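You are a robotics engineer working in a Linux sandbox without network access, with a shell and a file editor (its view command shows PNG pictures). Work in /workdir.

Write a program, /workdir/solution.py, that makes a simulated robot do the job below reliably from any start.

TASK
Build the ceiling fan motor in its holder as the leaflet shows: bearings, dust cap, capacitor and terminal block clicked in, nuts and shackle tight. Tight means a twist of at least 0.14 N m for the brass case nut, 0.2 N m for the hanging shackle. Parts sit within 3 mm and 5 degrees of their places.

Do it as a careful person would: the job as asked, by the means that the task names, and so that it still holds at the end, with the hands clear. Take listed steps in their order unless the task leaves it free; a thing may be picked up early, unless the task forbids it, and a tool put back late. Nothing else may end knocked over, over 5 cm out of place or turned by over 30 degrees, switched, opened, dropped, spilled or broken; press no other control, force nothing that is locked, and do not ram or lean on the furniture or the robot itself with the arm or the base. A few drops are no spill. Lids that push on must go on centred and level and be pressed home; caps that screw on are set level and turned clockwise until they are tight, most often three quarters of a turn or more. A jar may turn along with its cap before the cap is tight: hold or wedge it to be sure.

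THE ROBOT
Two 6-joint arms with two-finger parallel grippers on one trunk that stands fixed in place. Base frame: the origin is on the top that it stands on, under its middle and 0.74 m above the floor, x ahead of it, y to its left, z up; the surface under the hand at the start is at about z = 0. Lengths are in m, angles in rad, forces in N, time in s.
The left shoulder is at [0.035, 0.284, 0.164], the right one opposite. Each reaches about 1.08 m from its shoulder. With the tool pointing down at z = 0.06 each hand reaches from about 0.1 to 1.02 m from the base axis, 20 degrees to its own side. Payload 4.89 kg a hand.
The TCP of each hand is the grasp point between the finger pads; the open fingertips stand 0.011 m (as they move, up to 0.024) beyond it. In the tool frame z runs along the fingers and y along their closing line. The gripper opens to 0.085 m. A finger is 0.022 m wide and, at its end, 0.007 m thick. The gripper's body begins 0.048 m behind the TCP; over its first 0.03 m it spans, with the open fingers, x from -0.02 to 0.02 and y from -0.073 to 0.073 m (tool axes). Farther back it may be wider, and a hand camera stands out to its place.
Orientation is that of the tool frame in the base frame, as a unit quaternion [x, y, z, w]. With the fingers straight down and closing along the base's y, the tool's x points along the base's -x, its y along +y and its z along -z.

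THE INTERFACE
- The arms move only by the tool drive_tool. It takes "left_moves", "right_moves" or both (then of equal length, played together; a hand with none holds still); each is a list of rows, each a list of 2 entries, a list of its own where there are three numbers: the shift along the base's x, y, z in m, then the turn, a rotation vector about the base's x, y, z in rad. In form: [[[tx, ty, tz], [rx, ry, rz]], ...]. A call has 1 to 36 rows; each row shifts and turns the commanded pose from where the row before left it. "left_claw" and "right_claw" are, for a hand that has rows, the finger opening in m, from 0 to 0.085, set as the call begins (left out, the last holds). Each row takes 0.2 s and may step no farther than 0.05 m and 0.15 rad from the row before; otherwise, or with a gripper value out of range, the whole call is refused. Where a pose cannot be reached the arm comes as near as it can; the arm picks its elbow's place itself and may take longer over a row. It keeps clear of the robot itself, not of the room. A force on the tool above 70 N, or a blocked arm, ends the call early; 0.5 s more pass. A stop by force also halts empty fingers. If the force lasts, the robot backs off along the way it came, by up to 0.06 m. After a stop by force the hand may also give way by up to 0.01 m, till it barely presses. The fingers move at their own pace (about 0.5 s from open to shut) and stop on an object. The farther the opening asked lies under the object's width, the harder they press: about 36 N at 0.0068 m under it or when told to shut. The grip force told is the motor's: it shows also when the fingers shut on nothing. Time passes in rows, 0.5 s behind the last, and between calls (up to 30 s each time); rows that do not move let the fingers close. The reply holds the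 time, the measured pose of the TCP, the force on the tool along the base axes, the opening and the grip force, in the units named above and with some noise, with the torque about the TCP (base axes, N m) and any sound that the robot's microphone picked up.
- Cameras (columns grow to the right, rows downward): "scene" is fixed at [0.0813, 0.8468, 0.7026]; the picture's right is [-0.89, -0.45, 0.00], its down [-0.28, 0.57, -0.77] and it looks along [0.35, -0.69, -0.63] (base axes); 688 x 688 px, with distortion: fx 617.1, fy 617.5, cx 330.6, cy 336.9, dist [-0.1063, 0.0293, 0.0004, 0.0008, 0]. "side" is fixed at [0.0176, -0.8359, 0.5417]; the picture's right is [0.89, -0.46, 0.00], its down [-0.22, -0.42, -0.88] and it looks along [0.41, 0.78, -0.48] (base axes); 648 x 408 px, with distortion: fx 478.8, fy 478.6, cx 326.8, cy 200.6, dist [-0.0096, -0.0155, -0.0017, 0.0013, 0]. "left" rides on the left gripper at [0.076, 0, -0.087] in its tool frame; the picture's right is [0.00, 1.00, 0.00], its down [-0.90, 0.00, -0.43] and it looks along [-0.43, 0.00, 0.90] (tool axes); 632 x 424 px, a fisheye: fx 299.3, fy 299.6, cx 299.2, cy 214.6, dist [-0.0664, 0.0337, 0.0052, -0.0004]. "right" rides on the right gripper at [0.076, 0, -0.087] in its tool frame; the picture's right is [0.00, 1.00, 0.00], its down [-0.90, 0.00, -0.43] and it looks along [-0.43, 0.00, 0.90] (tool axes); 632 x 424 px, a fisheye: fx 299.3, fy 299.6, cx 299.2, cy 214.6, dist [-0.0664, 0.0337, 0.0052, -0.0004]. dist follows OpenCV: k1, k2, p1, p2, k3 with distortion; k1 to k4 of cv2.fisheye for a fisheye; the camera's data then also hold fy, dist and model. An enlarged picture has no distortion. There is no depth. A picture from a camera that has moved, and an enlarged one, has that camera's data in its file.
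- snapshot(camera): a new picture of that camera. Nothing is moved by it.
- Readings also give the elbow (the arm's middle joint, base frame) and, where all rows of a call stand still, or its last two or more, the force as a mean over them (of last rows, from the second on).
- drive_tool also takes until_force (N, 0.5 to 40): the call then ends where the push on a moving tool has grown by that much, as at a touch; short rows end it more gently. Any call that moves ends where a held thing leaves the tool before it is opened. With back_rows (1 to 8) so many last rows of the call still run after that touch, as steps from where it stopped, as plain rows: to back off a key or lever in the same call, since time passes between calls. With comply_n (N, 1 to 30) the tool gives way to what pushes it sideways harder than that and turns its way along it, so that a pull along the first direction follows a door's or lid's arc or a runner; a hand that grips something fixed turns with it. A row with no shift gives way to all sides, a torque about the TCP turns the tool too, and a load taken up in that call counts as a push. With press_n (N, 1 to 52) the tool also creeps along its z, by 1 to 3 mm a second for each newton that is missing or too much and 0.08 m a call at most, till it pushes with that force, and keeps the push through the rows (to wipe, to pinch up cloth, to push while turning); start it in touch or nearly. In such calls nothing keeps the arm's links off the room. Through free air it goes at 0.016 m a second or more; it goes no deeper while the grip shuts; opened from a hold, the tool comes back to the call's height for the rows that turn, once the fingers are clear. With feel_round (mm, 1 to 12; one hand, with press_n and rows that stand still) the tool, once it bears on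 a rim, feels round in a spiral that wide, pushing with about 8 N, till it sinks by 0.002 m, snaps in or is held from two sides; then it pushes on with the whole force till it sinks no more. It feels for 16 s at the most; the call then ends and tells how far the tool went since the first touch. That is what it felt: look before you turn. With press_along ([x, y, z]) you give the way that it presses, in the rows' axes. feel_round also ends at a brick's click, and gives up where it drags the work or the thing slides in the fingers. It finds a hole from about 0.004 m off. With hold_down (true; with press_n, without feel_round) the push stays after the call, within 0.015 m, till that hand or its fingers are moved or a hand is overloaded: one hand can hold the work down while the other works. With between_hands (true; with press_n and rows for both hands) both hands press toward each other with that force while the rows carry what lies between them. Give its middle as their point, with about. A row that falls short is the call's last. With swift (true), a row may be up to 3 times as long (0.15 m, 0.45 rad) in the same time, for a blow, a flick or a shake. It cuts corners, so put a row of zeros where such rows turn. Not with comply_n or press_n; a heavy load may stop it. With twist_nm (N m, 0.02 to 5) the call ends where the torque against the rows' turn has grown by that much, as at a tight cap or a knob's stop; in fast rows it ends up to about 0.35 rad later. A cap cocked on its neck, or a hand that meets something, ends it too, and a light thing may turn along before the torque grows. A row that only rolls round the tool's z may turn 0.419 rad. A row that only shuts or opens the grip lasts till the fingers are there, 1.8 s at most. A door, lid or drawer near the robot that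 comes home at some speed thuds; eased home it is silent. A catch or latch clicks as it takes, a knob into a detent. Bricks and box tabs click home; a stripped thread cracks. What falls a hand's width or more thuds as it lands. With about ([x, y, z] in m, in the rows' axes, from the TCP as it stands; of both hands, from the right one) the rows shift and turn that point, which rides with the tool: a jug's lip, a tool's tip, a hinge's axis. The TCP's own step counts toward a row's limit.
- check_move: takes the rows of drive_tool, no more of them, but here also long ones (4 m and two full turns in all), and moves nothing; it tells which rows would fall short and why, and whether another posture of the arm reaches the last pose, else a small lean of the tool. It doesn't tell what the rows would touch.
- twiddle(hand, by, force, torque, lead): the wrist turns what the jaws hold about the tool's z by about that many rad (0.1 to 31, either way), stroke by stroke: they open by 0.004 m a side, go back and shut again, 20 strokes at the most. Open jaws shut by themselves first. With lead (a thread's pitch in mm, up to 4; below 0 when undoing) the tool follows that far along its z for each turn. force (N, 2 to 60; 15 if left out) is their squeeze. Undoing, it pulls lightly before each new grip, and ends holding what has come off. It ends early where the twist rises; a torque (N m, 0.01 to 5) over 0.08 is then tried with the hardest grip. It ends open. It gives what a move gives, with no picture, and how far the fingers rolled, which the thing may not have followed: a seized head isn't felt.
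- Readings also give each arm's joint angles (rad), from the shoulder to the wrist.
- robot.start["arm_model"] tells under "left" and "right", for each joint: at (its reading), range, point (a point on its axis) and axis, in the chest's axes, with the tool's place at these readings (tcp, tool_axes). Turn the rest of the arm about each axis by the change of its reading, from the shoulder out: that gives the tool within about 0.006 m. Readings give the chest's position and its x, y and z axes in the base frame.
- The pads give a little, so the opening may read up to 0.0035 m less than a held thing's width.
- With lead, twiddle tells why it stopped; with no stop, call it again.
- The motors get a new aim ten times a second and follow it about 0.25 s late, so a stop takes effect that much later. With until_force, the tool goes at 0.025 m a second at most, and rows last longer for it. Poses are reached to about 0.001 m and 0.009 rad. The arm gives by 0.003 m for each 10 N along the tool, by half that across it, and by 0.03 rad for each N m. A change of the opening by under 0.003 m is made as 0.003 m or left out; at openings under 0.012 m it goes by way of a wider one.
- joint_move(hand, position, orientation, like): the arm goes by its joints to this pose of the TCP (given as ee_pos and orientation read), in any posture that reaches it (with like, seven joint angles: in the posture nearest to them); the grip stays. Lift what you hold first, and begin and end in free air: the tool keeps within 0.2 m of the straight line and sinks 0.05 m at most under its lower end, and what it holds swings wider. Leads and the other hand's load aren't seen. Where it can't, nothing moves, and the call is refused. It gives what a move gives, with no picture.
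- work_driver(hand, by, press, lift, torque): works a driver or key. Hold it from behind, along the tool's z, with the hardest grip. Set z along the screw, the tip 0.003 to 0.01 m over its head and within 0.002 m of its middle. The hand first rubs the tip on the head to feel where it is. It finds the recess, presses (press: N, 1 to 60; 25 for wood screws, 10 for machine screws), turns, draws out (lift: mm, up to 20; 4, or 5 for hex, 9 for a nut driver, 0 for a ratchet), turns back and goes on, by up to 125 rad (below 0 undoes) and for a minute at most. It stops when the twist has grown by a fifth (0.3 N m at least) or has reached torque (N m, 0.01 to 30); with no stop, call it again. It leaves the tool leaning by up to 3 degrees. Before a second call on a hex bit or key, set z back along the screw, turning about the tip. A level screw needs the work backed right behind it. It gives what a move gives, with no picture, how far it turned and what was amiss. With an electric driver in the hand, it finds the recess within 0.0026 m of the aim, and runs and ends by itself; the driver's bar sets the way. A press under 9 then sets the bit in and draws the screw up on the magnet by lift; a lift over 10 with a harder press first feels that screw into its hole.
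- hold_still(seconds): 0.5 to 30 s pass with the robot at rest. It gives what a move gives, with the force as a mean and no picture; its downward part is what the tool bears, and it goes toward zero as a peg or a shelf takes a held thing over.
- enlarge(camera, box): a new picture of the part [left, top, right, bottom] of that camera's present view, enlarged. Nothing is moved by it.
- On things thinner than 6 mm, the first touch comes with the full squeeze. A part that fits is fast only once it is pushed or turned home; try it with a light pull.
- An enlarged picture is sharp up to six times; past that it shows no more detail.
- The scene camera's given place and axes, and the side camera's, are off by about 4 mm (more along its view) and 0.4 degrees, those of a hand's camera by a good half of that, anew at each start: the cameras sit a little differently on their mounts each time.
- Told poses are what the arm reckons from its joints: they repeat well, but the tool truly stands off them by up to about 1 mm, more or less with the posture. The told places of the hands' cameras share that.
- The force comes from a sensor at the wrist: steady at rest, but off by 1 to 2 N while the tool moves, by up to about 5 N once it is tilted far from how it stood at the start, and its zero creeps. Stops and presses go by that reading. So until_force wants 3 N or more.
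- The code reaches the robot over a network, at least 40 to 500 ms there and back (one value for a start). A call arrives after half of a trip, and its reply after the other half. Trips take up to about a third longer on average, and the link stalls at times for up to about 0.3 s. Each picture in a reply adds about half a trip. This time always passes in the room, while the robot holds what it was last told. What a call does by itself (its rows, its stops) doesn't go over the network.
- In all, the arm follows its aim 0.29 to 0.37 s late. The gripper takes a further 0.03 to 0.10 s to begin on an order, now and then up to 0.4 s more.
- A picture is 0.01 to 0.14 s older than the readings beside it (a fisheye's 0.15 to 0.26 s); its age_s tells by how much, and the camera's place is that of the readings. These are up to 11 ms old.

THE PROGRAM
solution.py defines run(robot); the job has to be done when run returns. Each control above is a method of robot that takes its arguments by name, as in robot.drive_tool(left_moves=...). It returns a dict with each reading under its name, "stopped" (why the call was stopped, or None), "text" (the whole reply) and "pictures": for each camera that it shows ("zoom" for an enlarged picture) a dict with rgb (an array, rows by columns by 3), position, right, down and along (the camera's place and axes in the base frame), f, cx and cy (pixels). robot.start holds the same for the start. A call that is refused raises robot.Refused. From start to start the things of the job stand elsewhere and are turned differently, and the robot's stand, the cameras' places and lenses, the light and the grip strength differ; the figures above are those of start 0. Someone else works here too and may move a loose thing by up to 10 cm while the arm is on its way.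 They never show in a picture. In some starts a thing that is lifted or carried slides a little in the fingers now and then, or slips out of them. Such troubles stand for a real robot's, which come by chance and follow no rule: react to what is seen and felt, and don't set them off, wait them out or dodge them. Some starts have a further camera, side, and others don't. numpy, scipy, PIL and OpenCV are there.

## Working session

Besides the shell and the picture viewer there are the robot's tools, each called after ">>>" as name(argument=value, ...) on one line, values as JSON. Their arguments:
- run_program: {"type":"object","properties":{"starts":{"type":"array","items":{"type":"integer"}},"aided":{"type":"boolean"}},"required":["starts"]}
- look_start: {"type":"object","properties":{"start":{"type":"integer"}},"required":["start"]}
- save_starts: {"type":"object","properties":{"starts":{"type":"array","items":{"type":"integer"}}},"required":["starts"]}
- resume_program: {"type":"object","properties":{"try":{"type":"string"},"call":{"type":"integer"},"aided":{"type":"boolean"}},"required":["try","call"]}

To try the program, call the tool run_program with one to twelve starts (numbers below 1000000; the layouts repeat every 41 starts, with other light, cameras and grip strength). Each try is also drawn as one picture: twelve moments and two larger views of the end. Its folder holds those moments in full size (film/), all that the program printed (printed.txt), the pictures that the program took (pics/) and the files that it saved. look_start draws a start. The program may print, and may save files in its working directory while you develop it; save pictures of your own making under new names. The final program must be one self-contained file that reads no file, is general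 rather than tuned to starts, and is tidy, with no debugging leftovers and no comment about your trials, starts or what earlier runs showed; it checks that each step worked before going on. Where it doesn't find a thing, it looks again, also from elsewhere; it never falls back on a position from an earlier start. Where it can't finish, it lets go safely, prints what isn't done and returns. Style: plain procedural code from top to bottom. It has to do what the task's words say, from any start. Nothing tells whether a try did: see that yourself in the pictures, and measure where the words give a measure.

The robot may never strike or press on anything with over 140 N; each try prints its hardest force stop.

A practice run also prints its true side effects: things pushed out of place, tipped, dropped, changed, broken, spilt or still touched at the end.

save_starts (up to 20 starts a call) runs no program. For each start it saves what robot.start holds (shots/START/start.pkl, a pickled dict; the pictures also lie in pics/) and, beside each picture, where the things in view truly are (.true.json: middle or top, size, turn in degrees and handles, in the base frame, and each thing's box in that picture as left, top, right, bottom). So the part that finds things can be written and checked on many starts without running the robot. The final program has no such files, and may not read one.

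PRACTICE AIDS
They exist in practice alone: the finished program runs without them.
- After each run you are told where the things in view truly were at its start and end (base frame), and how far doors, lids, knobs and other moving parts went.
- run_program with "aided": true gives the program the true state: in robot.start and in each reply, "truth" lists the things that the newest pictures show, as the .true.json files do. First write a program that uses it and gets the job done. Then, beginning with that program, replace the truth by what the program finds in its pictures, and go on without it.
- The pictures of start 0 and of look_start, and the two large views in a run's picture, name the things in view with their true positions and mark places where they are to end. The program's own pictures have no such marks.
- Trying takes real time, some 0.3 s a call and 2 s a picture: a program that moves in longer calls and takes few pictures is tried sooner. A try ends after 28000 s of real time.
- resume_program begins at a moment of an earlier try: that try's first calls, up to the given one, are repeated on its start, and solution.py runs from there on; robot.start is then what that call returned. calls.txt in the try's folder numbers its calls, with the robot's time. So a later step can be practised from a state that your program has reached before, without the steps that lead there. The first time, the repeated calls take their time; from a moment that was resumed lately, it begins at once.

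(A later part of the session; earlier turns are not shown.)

```bash
cd /workdir && wc -l src/*.py && ls runs | tail -30
```

```text
   190 src/10_arm.py
   158 src/20_shapes.py
   228 src/30_sight.py
   218 src/35_find.py
   381 src/40_move.py
   379 src/50_look.py
   244 src/60_grip.py
   208 src/70_handle.py
   428 src/80_fit.py
   231 src/90_job.py
  2665 total
052_start50
052_start54
052_start55
052_start59
053_start20
053_start21
053_start22
053_start23
053_start24
053_start25
053_start26
053_start27
053_start28
053_start29
053_start30
053_start31
054_start20
055_start20
056_start32
056_start33
056_start34
056_start35
056_start36
056_start37
056_start38
056_start39
056_start40
056_start61
056_start65
056_start67
```

```bash
cd /workdir && cat src/70_handle.py
```

```text
# ---------------------------------------------------------------- picking up and setting down

def lower(hand, T, force=5, step=0.002):
    """Lowers the tool to the pose, or till it meets something. Tells how far above the pose it has ended."""
    glide(hand, T, step, until_force=force)
    return tool(hand)[2, 3] - T[2, 3]


def rise(hand, height, **options):
    return glide(hand, shifted(W['aim'][hand], height * UP), 0.012, **options)


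def set_fingers(hand, width):
    drive(hand, [], claw=width, wait=4)


def shut_on(hand, kind, plan):
    """Grips a part: a washer gently, lest it flips, and the rubber sleeve so lightly that it stays round."""
    width = plan['width']
    if kind == 'sleeve':
        for squeeze in (0.0012, 0.0016, 0.002):
            set_fingers(hand, width + FINGER_ROOM)
            set_fingers(hand, width - squeeze)
            log('sleeve', mm(squeeze), mm(opening(hand)), grip_force(hand))
            if grip_force(hand) > 1.8:
                break
    else:
        for claw in (0.012,) if 'corner' in plan else (0.0175, 0.0135) if kind == 'washer' else (0,):
            set_fingers(hand, claw)


def gripping(hand, kind, width, give):
    """Tells whether the fingers stand on a part of this width, or of up to give less."""
    return -give < opening(hand) - width < 0.0028 and (grip_force(hand) > 4 or kind == 'sleeve')


def holding(hand):
    """Makes sure that the part is still between the fingers."""
    thing = W['held'][hand]
    if thing['slipped'] or not gripping(hand, thing['kind'], thing['width'], 0.0025):
        raise Missing(f"the {thing['kind']} has left the fingers")


def look_again(hand, thing):
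    """Makes sure, from just above it, that the part still lies as it was measured."""
    form = form_of(thing)
    pics = [screened(photo(hand, middle_of(thing), form['size'] + 0.01), thing)]
    here, best = (fit(form, T, pics, (1, 1, 0.2, 0.3, 0.3, 2), reaches=(1, 0.7, 0.5, 0.35))
                  for T in (thing['T'], search(form, [thing['T']], pics, 0.008, 0.5 * MM)[0][1]))
    scores = [match(form, T, pics, alone=False) for T in (here, best)]
    log('hover', thing['kind'], pics[0].get('name'), np.round(scores, 2), 'here', mm(here[:3, 3] - thing['T'][:3, 3]), deg(rotvec(here[:3, :3] @ thing['T'][:3, :3].T)), 'best', mm(best[:3, 3] - thing['T'][:3, 3]))
    T = best if scores[1] > scores[0] + 0.12 else here
    if max(scores) < 0.3 or apart(T, thing['T'])[0] > 0.0035:
        raise Missing(f"the {thing['kind']} has been moved")
    thing['T'] = T


def pick_up(thing, plan):
    hand, wide = plan['hand'], plan['width'] + 2 * FINGER_ROOM
    thing['T'] = plan['T']
    height = hover_height(thing, thing['T'] @ plan['G'], plan['width'])
    make_way(hand, plan['park'])
    travel(hand, shifted(thing['T'] @ plan['G'], height * UP), claw=wide, wait=2)
    look_again(hand, thing)
    grasp = thing['T'] @ plan['G']
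    heights = [height, *np.arange(height - 0.002, 0.01, -0.004), 0.008, 0.006, 0.004, 0.002, 0]
    if drive(hand, [shifted(grasp, z * UP) for z in heights], until_force=6) and apart(tool(hand), grasp)[0] > 0.002:
        rise(hand, height)
        raise Missing(f"the fingers met something at the {thing['kind']}")
    settle(hand, grasp)
    if 'corner' in plan:
        down = lower(hand, shifted(grasp, -0.005 * UP), 3.5, 0.0007) - 0.005
        grasp, plan['G'] = shifted(grasp, down * UP), shifted(plan['G'], down * UP)
        log('corner', plan['lean'], 'down', mm(down))
    off = moved(inverse(tool(hand)), grasp[:3, 3])
    shut_on(hand, thing['kind'], plan)
    log('gripped', mm(off), 'width', mm(opening(hand)), mm(plan['width']), W['reading'][hand + '_grasp_force'], force_on(hand))
    if not gripping(hand, thing['kind'], plan['width'], 0.007):
        set_fingers(hand, wide)
        rise(hand, height)
        raise Missing(f"the fingers missed the {thing['kind']}")
    taken = shifted(inverse(plan['G']), 0.5 * off * (1, 0, 1))
    thing.update(taken=taken, grip=taken, width=opening(hand), wide=wide, slipped=False)
    W['held'][hand] = thing
    rise(hand, 0.045, wait=1)
    holding(hand)


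def look_in_hand(hand):
    """Measures how the part sits in the fingers. Tells whether it has slid or turned in them since it was taken."""
    thing = W['held'][hand]
    holding(hand)
    form, T, closing = form_of(thing), tool(hand) @ thing['taken'], tool(hand)[:3, 1]
    middle = moved(T, form['middle'])
    pic = photo(hand, middle, form['size'] + 0.012)
    ray = unit(middle - pic['eye'])
    axes = np.c_[unit(cross(closing, ray)), closing, unit(ray - closing * (ray @ closing))]
    large, reaches = form['size'] > 0.04, (1.5, 1, 0.7, 0.5, 0.35, 0.25)

    def merit(S):
        return evidence(form, S, pic) * (1 - 0.5 * apart(S, T)[1])

    F = fit(form, T, [pic], (1, 2, 0.3 if large else 0.03, 0.3, 0.5 if large else 0.1, 0.3), axes, reaches)
    poses = [shifted(turned(T, angle * closing, middle), -drop * UP)
             for angle in np.radians(np.arange(-30, 31, 3)) for drop in (-0.003, 0, 0.003, 0.006, 0.01)]
    slid = max((fit(form, S, [pic], (2, 2, 1 if large else 0.2, 1, 3, 1), axes, reaches)
                for _, S in search(form, poses, [pic], 0.003, 0.5 * MM)[:8]), key=merit)
    log('in hand', pic['name'], round(match(form, T, [pic]), 2), *[(round(match(form, S, [pic]), 2), round(merit(S)), mm((moved(S, form['middle']) - middle) @ tool(hand)[:3, :3]), deg(rotvec(S[:3, :3] @ T[:3, :3].T) @ tool(hand)[:3, :3])) for S in (F, slid)])
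    if match(form, slid, [pic]) > match(form, F, [pic]) + 0.1 and merit(slid) > max(0., 1.2 * merit(F)):
        F = slid
    if thing['kind'] == 'sleeve' and match(form, F, [pic]) < 0.3:
        thing['slipped'] = True
        holding(hand)
    thing['grip'] = inverse(tool(hand)) @ (turned_to_marks('holes', F, [pic], 5) if thing['kind'] == 'cover' else F)
    return F is slid or match(form, F, [pic]) < 0.25


def carrying(hand, T):
    """The pose of the tool that puts the part it holds at this pose."""
    return T @ inverse(W['held'][hand]['grip'])


def let_go(hand):
    """Opens the fingers and notes where the part is."""
    thing = W['held'].pop(hand)
    thing['T'] = tool(hand) @ thing['grip']
    set_fingers(hand, thing['wide'])
    return thing


def within_room(hand, goals):
    """Of the (cost, pose) goals for the held part the best that the hand has room for; None if there is none."""
    thing = W['held'][hand]
    T = best_goal(hand, dict(G=inverse(thing['grip']), width=thing['width']), goals, scene(hand))[1]
    return None if T is None else T @ thing['grip']


def landing(hand, T):
    """The pose T for setting the held part down or, if the hand has no room there, one turned from it or at a free place.

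    None if there is no such pose."""
    thing = W['held'][hand]
    middle, shifts = moved(T, form_of(thing)['middle']), [(0, np.zeros(3))]
    if thing['kind'] not in ('washer', 'stator'):
        foot = np.r_[middle[:2], moved(T, form_of(thing)['cloud'])[:, 2].min()]
        shifts += [(2 + cost, spot - foot) for cost, spot in free_spots(thing)[hand]]
    return within_room(hand, [(cost + 4 * abs(yaw), shifted(turned(T, yaw * UP, middle), shift))
                              for cost, shift in shifts for yaw in np.arange(-3, 3.1, 0.5)])


def set_down(hand, T):
    """Sets the held part down at the pose T, or near it if it has slid in the fingers."""
    thing = W['held'][hand]
    travel(hand, carrying(hand, shifted(T, 0.03 * UP)))
    slid = look_in_hand(hand)
    if slid:
        place = landing(hand, T)
        T, thing['grip'] = (T, thing['taken']) if place is None else (place, thing['grip'])
        travel(hand, carrying(hand, shifted(T, 0.03 * UP)))
    if lower(hand, carrying(hand, shifted(T, (0.014 if slid else 0.006) * UP)), 5, 0.003) > 0.002:
        W['things'].append(dict(kind='lump', T=frame(moved(T, form_of(thing)['middle']) * (1, 1, 0))))
        raise Trouble('something lies in the way')
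    lower(hand, carrying(hand, shifted(T, -0.004 * UP)), 3.5, 0.001)
    log('set down', mm(tool(hand)[2, 3] - carrying(hand, T)[2, 3]))
    let_go(hand)
    thing.update(T=T, sure=False)
    rise(hand, hover_height(thing, tool(hand), thing['wide']))


def way_out(thing):
    """The short way over the bench that takes the part into the most open room."""
    cloud, points = thinned(cloud_of(thing), 150), scene('right', [thing])['points'].T
    tree = cKDTree(points[points[:, 2] > cloud[:, 2].min() + 0.001])

    def room(way):
        stages = [cloud + share * way for share in (0.1, 0.3, 0.6, 1)]
        return sum(np.sqrt(max(0, min(tree.query(stage)[0].min(), W['wall'] - stage[:, 0].max()))) for stage in stages)

    return max((0.035 * level(angle) for angle in np.radians(range(0, 360, 15))), key=room)


def drag_out(thing):
    """Drags a low part that cannot be gripped into the open, with the shut fingers on its top. Tells whether there was a way to."""
    cloud, boxes, way, options = cloud_of(thing), hand_boxes(0.), way_out(thing), []
    crest = cloud[cloud[:, 2] > cloud[:, 2].max() - 0.0005]
    top = crest[np.argmin(norm(crest - crest.mean(0)))]
    leans = [np.zeros(3)] + [lean * level(side * np.pi / 2) for lean in (0.35, 0.7, 0.95) for side in range(4)]
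    for hand, cost in hand_costs(top).items():
        around = scene(hand, [thing], 1)
        for yaw, lean in product(np.radians(range(0, 360, 30)), leans):
            R = downward(yaw) @ rot(lean)
            tips = box_corners(boxes[:2]).reshape(-1, 3) @ R.T
            T = frame(top - tips[tips[:, 2] < tips[:, 2].min() + 0.001].mean(0), R)
            room = sum(hand_cost(P, boxes, around) + arm_cost(hand, P, boxes, around, 0.03) for P in (T, shifted(T, way)))
            options.append((cost + 2 * norm(lean) + room, hand, T))
    cost, hand, T = min(options, key=lambda option: option[0])
    log('drag', thing['kind'], round(cost, 2), hand, deg(np.pi - tilt_of(T)), mm(top), mm(way))
    if cost == np.inf or top[2] > 0.035:
        return False
    make_way(hand, 1)
    travel(hand, shifted(T, 0.03 * UP), claw=0.)
    if lower(hand, shifted(T, -0.003 * UP), 3.5, 0.001) < 0.006:
        drive(hand, straight(W['aim'][hand], shifted(W['aim'][hand], way), 0.002), press_n=4, press_along=[0, 0, -1])
        thing['T'] = shifted(thing['T'], way)
    rise(hand, 0.03)
    return True
```

```bash
cd /workdir && cat src/80_fit.py
```

```text
# ---------------------------------------------------------------- fitting a part

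# Of each part: what it goes onto and, as heights of its foot over that thing's origin in mm, from where it is lowered,
# where it may catch on the way, below which it may be let go, how low the hand must be able to take it, and its home.
FITS = {'red bearing': ('case', 31, [27], 25, 23.5, 21),
        'rotor ring': ('case', 48, [44, 41], 38.5, 37.5, 34),
        'stator': ('case', 43, [39, 31], 27, 23, 22),
        'spacer': ('shaft', 181, [177, 94], 85, 60, 59.8),
        'cover': ('case', 181, [62, 51], 49, 44, 44),
        'washer': ('stud', 67, [64], 60, 56, 48.5),
        'nut': ('stud in washer', 67, [64], 60, 55, 50.5),
        'blue bearing': ('shaft', 181, [177, 94, 81], 85, 77, 74),
        'dust cap': ('shaft', 181, [167, 84, 81], 82, 77, 76.3),
        'carrier plate': ('shaft', 181, [177], 140, 94, 94),
        'terminal block': ('carrier plate', 12, [8], 7, 4, 3),
        'capacitor': ('carrier plate', 14, [10], 9, 4, 3),
        'sleeve': ('shaft', 181, [177], 150, 122, 121.8),
        'canopy': ('shaft', 181, [139, 123, 97], 105, 95, 94.8),
        'shackle': ('shaft', 181, [177], 175, 168, 162.8)}
POCKETS = {'terminal block': (-24, 0), 'capacitor': (25, 0)}

# Parts that must not be felt into place: rubbing on the shaft's end, they would lever the parts below out of their seats.
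LEVERING = ('carrier plate', 'sleeve', 'canopy', 'shackle')

# Parts that click in: the fingers' opening for pressing on them and the height of their top, in mm.
CLICKS = {'red bearing': (18, 10), 'blue bearing': (21, 11), 'dust cap': (26, 12), 'terminal block': (6, 17), 'capacitor': (17, 38)}

# Parts that screw on, and the twist in N m that makes them tight.
THREADS = {'nut': 0.14, 'shackle': 0.2}


def fitted(kind):
    return [thing for thing in known(kind) if not thing.get('loose')]


def target_for(kind):
    """What the next part of this kind goes onto, as it is known so far."""
    name = FITS[kind][0]
    if name.startswith('stud'):
        return dict(kind=name, T=W['case']['T'] @ frame(np.r_[STUDS[len(fitted(kind))], 0] * MM))
    return dict(kind=name, T=W['case']['T']) if name == 'shaft' else fitted(name)[0]


def seat(kind, target, height, yaw=0.):
    """The part's pose on its target with its foot at this height in mm."""
    return target['T'] @ frame(np.r_[POCKETS.get(kind, (0, 0)), height] * MM, rot(yaw * UP))


def yaws_for(kind):
    return np.radians(np.arange(0, 360, {'cover': 120, 'terminal block': 180}.get(kind, 15)))


def lookouts(hand, T):
    """Three poses in a row, where the open hand has room. The middle one is straight above the given one."""
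    boxes, around = hand_boxes(0.085), scene(hand)
    for height in np.arange(0.02, 0.2, 0.01):
        poses = [shifted(T, height * UP + side * T[:3, 1]) for side in (-0.016, 0, 0.016)]
        if all(room_at(P, boxes, around) > 0.012 for P in poses):
            break
    return [P if (arm_room(hand, P, boxes, around) or 0) > 0.002 else poses[1] for P in poses]


def play_of(kind):
    """How far sideways a thing in the holder may be found from its place. The carrier plate turns with the shaft."""
    return 0.008 if kind in POCKETS else 0.004


def measure(thing, pics, rises=(0,)):
    """Measures a thing in the holder, near where it is thought to be. Tells how well it matches."""
    form, kind, T = form_of(thing), thing['kind'], thing['T']
    pics, poses = [screened(pic, thing) for pic in pics], [T]
    if kind in ('carrier plate', 'terminal block', 'capacitor', 'canopy'):
        poses += [turned(T, 0.035 * level(angle)) for angle in np.arange(6) * np.pi / 3]
    if kind in ('carrier plate', 'terminal block', 'shackle'):
        span = 90 if kind == 'shackle' else 12
        poses = [turned(P, yaw * UP) for P in poses for yaw in np.radians(np.arange(-span, span + 1, 3))]
    if kind == 'shaft':
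        poses, rises = [shifted(T, (x, y, 0)) for x, y in product((-0.002, 0, 0.002), repeat=2)], (-1.5, 0, 1.5)
    tilt = 0.1 if kind in ('case', 'stud', 'stud in washer') else 1
    found = [T] + [P for _, P in search(form, poses, pics, play_of(kind), 0.4 * MM, np.array(rises) * MM)[:3]]
    found = [fit(form, P, pics, (1, 1, 0.2 if len(rises) == 1 else 1, tilt, tilt, 2), reaches=(0.8, 0.6, 0.45, 0.35, 0.25, 0.2))
             for P in found]
    T = max(found, key=lambda P: match(form, P, pics, alone=False) - 10 * apart(P, thing['T'])[0])
    if kind == 'case':
        T = turned_to_marks('studs', T, pics, 8)
    log('sight', kind, pics[0].get('name'), round(match(form, T, pics, alone=False), 2), mm(moved(T, form['middle']) - middle_of(thing)), deg(rotvec(T[:3, :3] @ thing['T'][:3, :3].T)))
    thing['T'] = T
    return match(form, T, pics, alone=False)


def pictures_from(hand, poses, thing):
    pics = []
    for T in poses:
        travel(hand, T, claw=0.085)
        pics.append(photo(hand, middle_of(thing), form_of(thing)['size'] + 0.008))
    return pics


def take_aim(hand, T, target):
    """Measures what a part goes onto, with the hand turned as it will be at pose T. The motor has play in its holder."""
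    pics = pictures_from(hand, lookouts(hand, T)[::2], target)
    before, middle = target['T'], middle_of(target)
    if measure(target, pics) < 0.3:
        target['T'] = before
        raise Trouble(f"the {target['kind']} cannot be made out")
    ray = moved(target['T'], form_of(target)['height'] * UP) - np.mean([pic['eye'] for pic in pics], 0)
    target['T'] = shifted(target['T'], ray * (middle - middle_of(target))[2] / ray[2])
    for thing in W['things'] if target['kind'] != 'carrier plate' else ():
        if thing['kind'] in (*FITS, 'case') and not thing.get('loose') and thing is not target:
            thing['T'] = shifted(thing['T'], middle_of(target) - middle)


def foot_height(hand, target):
    return moved(inverse(target['T']), (tool(hand) @ W['held'][hand]['grip'])[:3, 3])[2] / MM


def slide_on(hand, kind, target, yaw):
    """Lowers the held part on its way home till it is held up, slowly where it may catch. Tells its height."""
    _, _, catches, _, lowest, home = FITS[kind]
    for force in (5, 7, 7):
        heights = [foot_height(hand, target)]
        while heights[-1] > home - 2:
            heights.append(heights[-1] - (1 if any(-2 < heights[-1] - z < 6 for z in catches + [lowest, home]) else 3.5))
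        drive(hand, [carrying(hand, seat(kind, target, z, yaw)) for z in heights[1:]], wait=1, until_force=force)
        height = foot_height(hand, target)
        log('slid to', round(height, 1), force_on(hand))
        if height < lowest + 1.5 or height > heights[0] - 1:
            break
    return height


def insert(hand, kind, target, yaw):
    """Brings the held part over its target and lowers it till it is safe to let go."""
    _, start, _, safe, lowest, _ = FITS[kind]
    travel(hand, carrying(hand, seat(kind, target, start + 20, yaw)), wait=2)
    if look_in_hand(hand) and (kind == 'shackle' or within_room(hand, [(0, seat(kind, target, lowest + 2, yaw))]) is None):
        raise Trouble(f'the {kind} has slid in the fingers')
    above = carrying(hand, seat(kind, target, start, yaw))
    glide(hand, above, 0.004, until_force=6, wait=1)
    settle(hand, above)
    for _ in range(3):
        height = slide_on(hand, kind, target, yaw)
        holding(hand)
        if height < safe or kind in LEVERING:
            break
        before = tool(hand)
        drive(hand, [], wait=4, press_n=8, feel_round=3, press_along=[0, 0, -1])
        log('felt', mm(tool(hand)[:3, 3] - before[:3, 3]))
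        if foot_height(hand, target) > height - 1.5:
            break
        target = dict(target, T=shifted(target['T'], (tool(hand) - before)[:3, 3] * (1, 1, 0)))
    if foot_height(hand, target) > safe:
        raise Trouble(f'the {kind} does not go in')


def press_pose(hand, thing, centre, width):
    """The pose with the most room in which the fingertips bear on the centre of the part's top."""
    around, yaw = scene(hand, [thing]), heading(W['aim'][hand][:3, 1]) + np.pi / 2
    stances = [(0, aside * MM) for aside in (0, 3, -3, 6, -6)]
    stances += [(lean, -0.011 * np.sign(lean)) for lean in np.outer(np.arange(0.1, 1.01, 0.1), (1, -1)).ravel()]
    poses = []
    for lean, aside in stances:
        R = downward(yaw, lean)
        T = frame(centre - R @ (aside, 0, finger_reach(width)), R)
        if arm_room(hand, T, hand_boxes(width), around) is not None:
            gaps = [hand_gap(shifted(T, z * UP), hand_boxes(wide, width), around['points'], 0.003)
                    for z, wide in ((0, width), (0.014, opening(hand)))]
            poses.append((min(0.0015, *gaps), T))
    if not poses:
        raise Trouble(f"no way to press on the {thing['kind']}")
    log('press pose', [round(p[0] * 1000, 1) for p in poses[:9]], deg(np.pi - tilt_of(max(poses, key=lambda item: item[0])[1])), mm(max(p[0] for p in poses)))
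    return max(poses, key=lambda item: item[0])[1]


def bear_down(hand, zero, forces, **options):
    """Presses down with each of the forces in turn, giving way to what pushes the tool sideways."""
    for force in forces:
        aside = np.clip((force_on(hand) - zero) * 0.15, -1.2, 1.2) * (MM, MM, 0)
        drive(hand, [shifted(W['aim'][hand], aside)], wait=7, press_n=force, press_along=[0, 0, -1], **options)


def press_home(hand, thing, home, forces):
    """Presses on the part's top with both fingertips. Tells how far above its home it then is, in mm."""
    width, top = np.array(CLICKS[thing['kind']]) * MM
    T = press_pose(hand, thing, moved(home, top * UP), width)
    rise(hand, max(0.002, T[2, 3] + 0.014 - W['aim'][hand][2, 3]))
    glide(hand, shifted(T, 0.014 * UP), 0.008, until_force=6)
    set_fingers(hand, width)
    zero = force_on(hand)
    lower(hand, shifted(T, -0.004 * UP), 4, 0.001)
    log('press touch', mm(tool(hand)[2, 3] - T[2, 3]))
    bear_down(hand, zero, forces)
    log('pressed', mm(tool(hand)[:3, 3] - T[:3, 3]))
    glide(hand, shifted(T, 0.004 * UP), 0.003, wait=1)
    height = lower(hand, shifted(T, -0.004 * UP), 4, 0.001) - 0.004
    glide(hand, shifted(T, 0.012 * UP), 0.004)
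    log('height after press', mm(height), W['heard'])
    return height / MM


def click_in(hand, thing, home):
    """Presses the part till it is heard to snap in, or sits as low as it does when it has."""
    for forces in ((18, 32, 32), (20, 34, 45)):
        height = press_home(hand, thing, home, forces)
        if W['heard'] and height < 2.5:
            return
    if height > 0.3:
        raise Trouble(f"the {thing['kind']} does not click in")


def window(hand, T, width, around):
    """How far the tool can roll round its axis from this pose: anticlockwise and clockwise."""
    boxes, ends = hand_boxes(width + 2 * FINGER_ROOM, width), []
    for way in (-0.1, 0.1):
        angle = 0
        while True:
            P = turned(T, (angle + way) * T[:3, 2])
            if (arm_room(hand, P, boxes, around) is None or abs(joints_for(hand, P)[5]) > JOINT_HIGH[5] - 0.12
                    or room_at(P, boxes, around, most=0.005) < 0.002):
                break
            angle += way
        ends.append(abs(angle))
    return ends


def roll(hand, T, start, end, step, claw, **options):
    """Sets the fingers at pose T rolled clockwise by start, then rolls on to end. Tells whether it was stopped."""
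    angles = np.r_[start, start, np.linspace(start, end, int(abs(end - start) / step) + 2)]
    return drive(hand, [turned(T, angle * T[:3, 2]) for angle in angles], claw, **options)


def twist_on(hand):
    return W['reading'][hand + '_torque'][2]


def upright_at(spot, tips, width, R):
    """The tool's pose straight over the spot, turned like R, with its fingertips at this height in mm."""
    return frame((*spot[:2], tips * MM + finger_reach(width)), downward(heading(R[:, 1]) + np.pi / 2))


def turn_nut_down(hand, nut, grasp, T, back, ahead):
    """Turns the nut down its stud stroke by stroke, and at last in small steps. Tells the twist it takes.

    The pads slip over the nut's ribs, so only the highest readings tell the twist.
    grasp: where the hand holds it. T: where it takes hold anew. back, ahead: how far it has room to roll."""
    angle, rolled, twists, zeros = 0., 0., np.zeros(3), [twist_on(hand)]
    while rolled < 60 and (twists > 0.1).sum() < 24 and np.sort(twists)[-3:].mean() < 1.6 * THREADS['nut']:
        if angle > ahead - 0.05:
            if grasp is not T:
                drive(hand, [], claw=nut['wide'], wait=3)
                glide(hand, turned(T, angle * T[:3, 2]), 0.002)
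            roll(hand, T, angle, -back, 0.4, nut['wide'])
            grasp, angle = T, -back
            zeros.append(twist_on(hand))
        before = joints_of(hand)[5]
        if max(twists[-4:]) > 0.07:
            roll(hand, grasp, angle, min(ahead, angle + 0.11), 0.11, 0., wait=2)
            twist = twist_on(hand) - np.mean(zeros[-6:])
        else:
            stopped = roll(hand, grasp, angle, min(ahead, angle + np.pi), 0.3, 0., wait=2, twist_nm=0.14)
            twist = 0.08 if stopped and 'torque' in stopped else twist_on(hand) - np.mean(zeros[-6:])
        gone = (joints_of(hand)[5] - before) * MIRROR[hand][1]
        angle, rolled, twists = angle + gone, rolled + max(gone, 0.1), np.r_[twists, twist]
        log('rolled', round(rolled, 2), 'twist', round(twists[-1], 3), mm(opening(hand)), force_on(hand))
        if abs(opening(hand) - nut['width']) > 0.004:
            raise Missing('the nut has left the fingers')
    return np.sort(twists)[-3:].mean()


def screw_nut(hand, nut):
    """Screws the nut on till it is tight, and lets go of it."""
    grasp = W['aim'][hand]
    T = upright_at(grasp[:3, 3], 69.5, nut['width'], grasp[:3, :3])
    if W['held'].pop(hand, None) and np.pi - tilt_of(grasp) > 0.035:
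        grasp = T = upright_at((grasp @ nut['grip'])[:3, 3], 69.5, nut['width'], grasp[:3, :3])
        set_fingers(hand, nut['wide'])
        glide(hand, T, 0.002)
    nut['hold'] = T
    try:
        back, ahead = window(hand, T, nut['width'], scene(hand, [nut]))
        log('window', back, ahead)
        if back + ahead < 0.6:
            raise Trouble('no room to turn the nut')
        nut['twist'] = turn_nut_down(hand, nut, grasp, T, back, ahead)
    finally:
        set_fingers(hand, nut['wide'])
    log('nut twist', round(nut['twist'], 3))
    if nut['twist'] < 1.1 * THREADS['nut']:
        raise Trouble(f"the nut took a twist of only {nut['twist']:.2f} N m")


def over_shackle(hand, shackle, turn, tips):
    """Takes the open hand over the shackle, with its closing line at this angle to the pin and room to roll on.

    Gives the pose at which its fingertips are at the given height in mm, and that room."""
    poses = [upright_at(middle_of(shackle), tips, 0.025, shackle['T'][:3, :3] @ rot((turn + half) * UP)) for half in (0, np.pi)]
    T, room = max([(T, window(hand, T, 0.034, scene(hand, [shackle]))[1]) for T in poses], key=lambda item: item[1])
    travel(hand, shifted(T, (0.245 - tips * MM) * UP), claw=0.042)
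    return T, room


def run_down(hand, shackle, T, strokes):
    """Runs the shackle down by half turns. The fingers drive it loosely, so that they do not lever on the shaft."""
    back, ahead = window(hand, T, 0.034, scene(hand, [shackle]))
    log('window', back, ahead)
    if back + ahead < np.pi:
        raise Trouble('no room to turn the shackle')
    end, zero = min(ahead, np.pi), joints_of(hand)[5]
    for goal, claw in [(min(end, 0.5), 0.)] + [(end, 0.0265), (end - np.pi, 0.042)] * strokes:
        for _ in range(3):
            if not roll(hand, T, (joints_of(hand)[5] - zero) * MIRROR[hand][1], goal, 0.4, claw):
                break
        log('stroke', round(goal, 1), mm(opening(hand)), force_on(hand))


def reach_canopy(hand):
    """Sets a fingertip on the canopy at each side of its boss. Gives the pose to withdraw to and the force's zero."""
    top, around = moved(fitted('canopy')[0]['T'], 0.054 * UP), scene(hand)
    for lean, yaw in product((64, 60), (80, 70, 90, 60, 100, 50, 110, 120)):
        R = downward(-np.radians(yaw) * MIRROR[hand][1], -np.radians(lean))
        T = frame(top - R @ (0.011, 0, finger_reach(0.054)), R)
        away = shifted(T, 0.008 * UP - 0.14 * R[:, 2])
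        if joints_for(hand, T) is not None and route(hand, W['aim'][hand], away, hand_boxes(0.085, 0.054), around):
            travel(hand, away, claw=0.054)
            stopped, zero = glide(hand, shifted(T, 0.008 * UP), 0.01, until_force=6, wait=3), force_on(hand)
            if stopped or lower(hand, shifted(T, -0.006 * UP), 4, 0.001) > 0.011:
                glide(hand, away, 0.01)
                raise Trouble('the fingers met something at the canopy')
            return away, zero
    raise Trouble('the canopy cannot be held')


def wind_up(hand, room):
    """Turns the gripped shackle in small steps till it is well tight or the shaft slips. Tells the twist it takes."""
    zero, twists = twist_on(hand), [0.] * 3
    while len(twists) - 3 < room / 0.12 - 1 and np.mean(twists[-3:]) < 1.4 * THREADS['shackle']:
        drive(hand, [turned(W['aim'][hand], -angle * UP) for angle in (0.06, 0.12)])
        twists.append(twist_on(hand) - zero)
        log('twist', round(twists[-1], 3), mm(opening(hand)), mm(tool(hand)[:3, 3]), force_on(hand), force_on(OTHER[hand]))
    return max(np.convolve(twists, np.ones(3) / 3))


def pull_tight(hand, shackle, hold):
    """Turns the shackle by its cheeks, while both hands press so that friction holds the shaft. Tells the twist.

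    hold: the force on the canopy. It is raised by steps and kept low, lest a part that has clicked in comes out."""
    (T, room), other = over_shackle(hand, shackle, 0, shackle['T'][2, 3] / MM + 48.5), OTHER[hand]
    (away, other_zero), twist = reach_canopy(other), 0.
    try:
        lower(hand, T, 5, 0.004)
        drive(hand, [], wait=3)
        zero = force_on(hand)
        set_fingers(hand, 0.)
        log('cheeks', mm(opening(hand)), mm(tool(hand)[:3, 3] - T[:3, 3]), zero, force_on(hand), other_zero, force_on(other), room)
        if gripping(hand, 'shackle', 0.0264, 0.002):
            bear_down(other, other_zero, (12, 22, hold), hold_down=True)
            bear_down(hand, zero, (15, 30, 43, 43))
            twist = wind_up(hand, room)
            bear_down(hand, zero, (20, 2))
    finally:
        set_fingers(hand, 0.042)
        rise(hand, 0.04)
        rise(other, 0.02)
        glide(other, away)
    return twist


def screw_shackle(hand, shackle):
    """Screws the shackle on till it is tight, and lets go of it."""
    home, shackle['twist'] = shackle['home'], 0.
    if hand in W['held']:
        let_go(hand)
        T = upright_at(home[:3, 3], 196, 0.025, tool(hand)[:3, :3])
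        glide(hand, T, 0.002)
        settle(hand, T)
        run_down(hand, shackle, T, 9)
    for hold in (26, 30, 33, 36):
        if step_back(hand, shackle) == 'gone':
            raise Missing('the shackle is not on the shaft')
        height = (shackle['T'] - home)[2, 3] / MM
        log('shackle height', round(height, 1), deg(heading(shackle['T'][:3, 0])))
        if height < 1.2:
            shackle['twist'] = max(shackle['twist'], pull_tight(hand, shackle, hold))
            if shackle['twist'] > 1.2 * THREADS['shackle']:
                return
        else:
            T = over_shackle(hand, shackle, np.pi / 2, 196)[0]
            if lower(hand, T, 5, 0.004) < 0.002:
                run_down(hand, shackle, T, int(height / 0.75) + 2)
    if shackle['twist'] < THREADS['shackle']:
        raise Trouble(f"the shackle took a twist of only {shackle['twist']:.2f} N m")


def make_fast(hand, thing):
    """Screws the part tight, clicks it in or just lets go of it, as its kind asks."""
    if thing['kind'] == 'nut':
        screw_nut(hand, thing)
    elif thing['kind'] == 'shackle':
        screw_shackle(hand, thing)
    elif hand in W['held']:
        let_go(hand)
    if thing['kind'] in CLICKS:
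        click_in(hand, thing, thing['home'])
    thing['fast'] = True


def verdict(thing, pics):
    """Tells whether the pictures show a part that was put in as 'home', as sitting 'high' in its place, or as 'gone'."""
    thing['T'] = thing['home']
    before, score = middle_of(thing), measure(thing, pics, np.arange(-2, 9))
    off = middle_of(thing) - before
    if score < 0.4 or norm(off[:2]) > play_of(thing['kind']):
        return 'gone'
    if abs(off[2]) > 0.0027 or tilt_of(thing['T']) > 0.07:
        return 'high'
    if thing['kind'] != 'shackle':
        thing['T'] = shifted(thing['T'], -off[2] * UP)
    return 'home'


def step_back(hand, thing):
    """Backs away from the part just put in and tells how it sits."""
    thing['T'] = thing['home']
    poses = lookouts(hand, W['aim'][hand])
    glide(hand, poses[1], 0.012)
    return verdict(thing, pictures_from(hand, poses[::2], thing))
```

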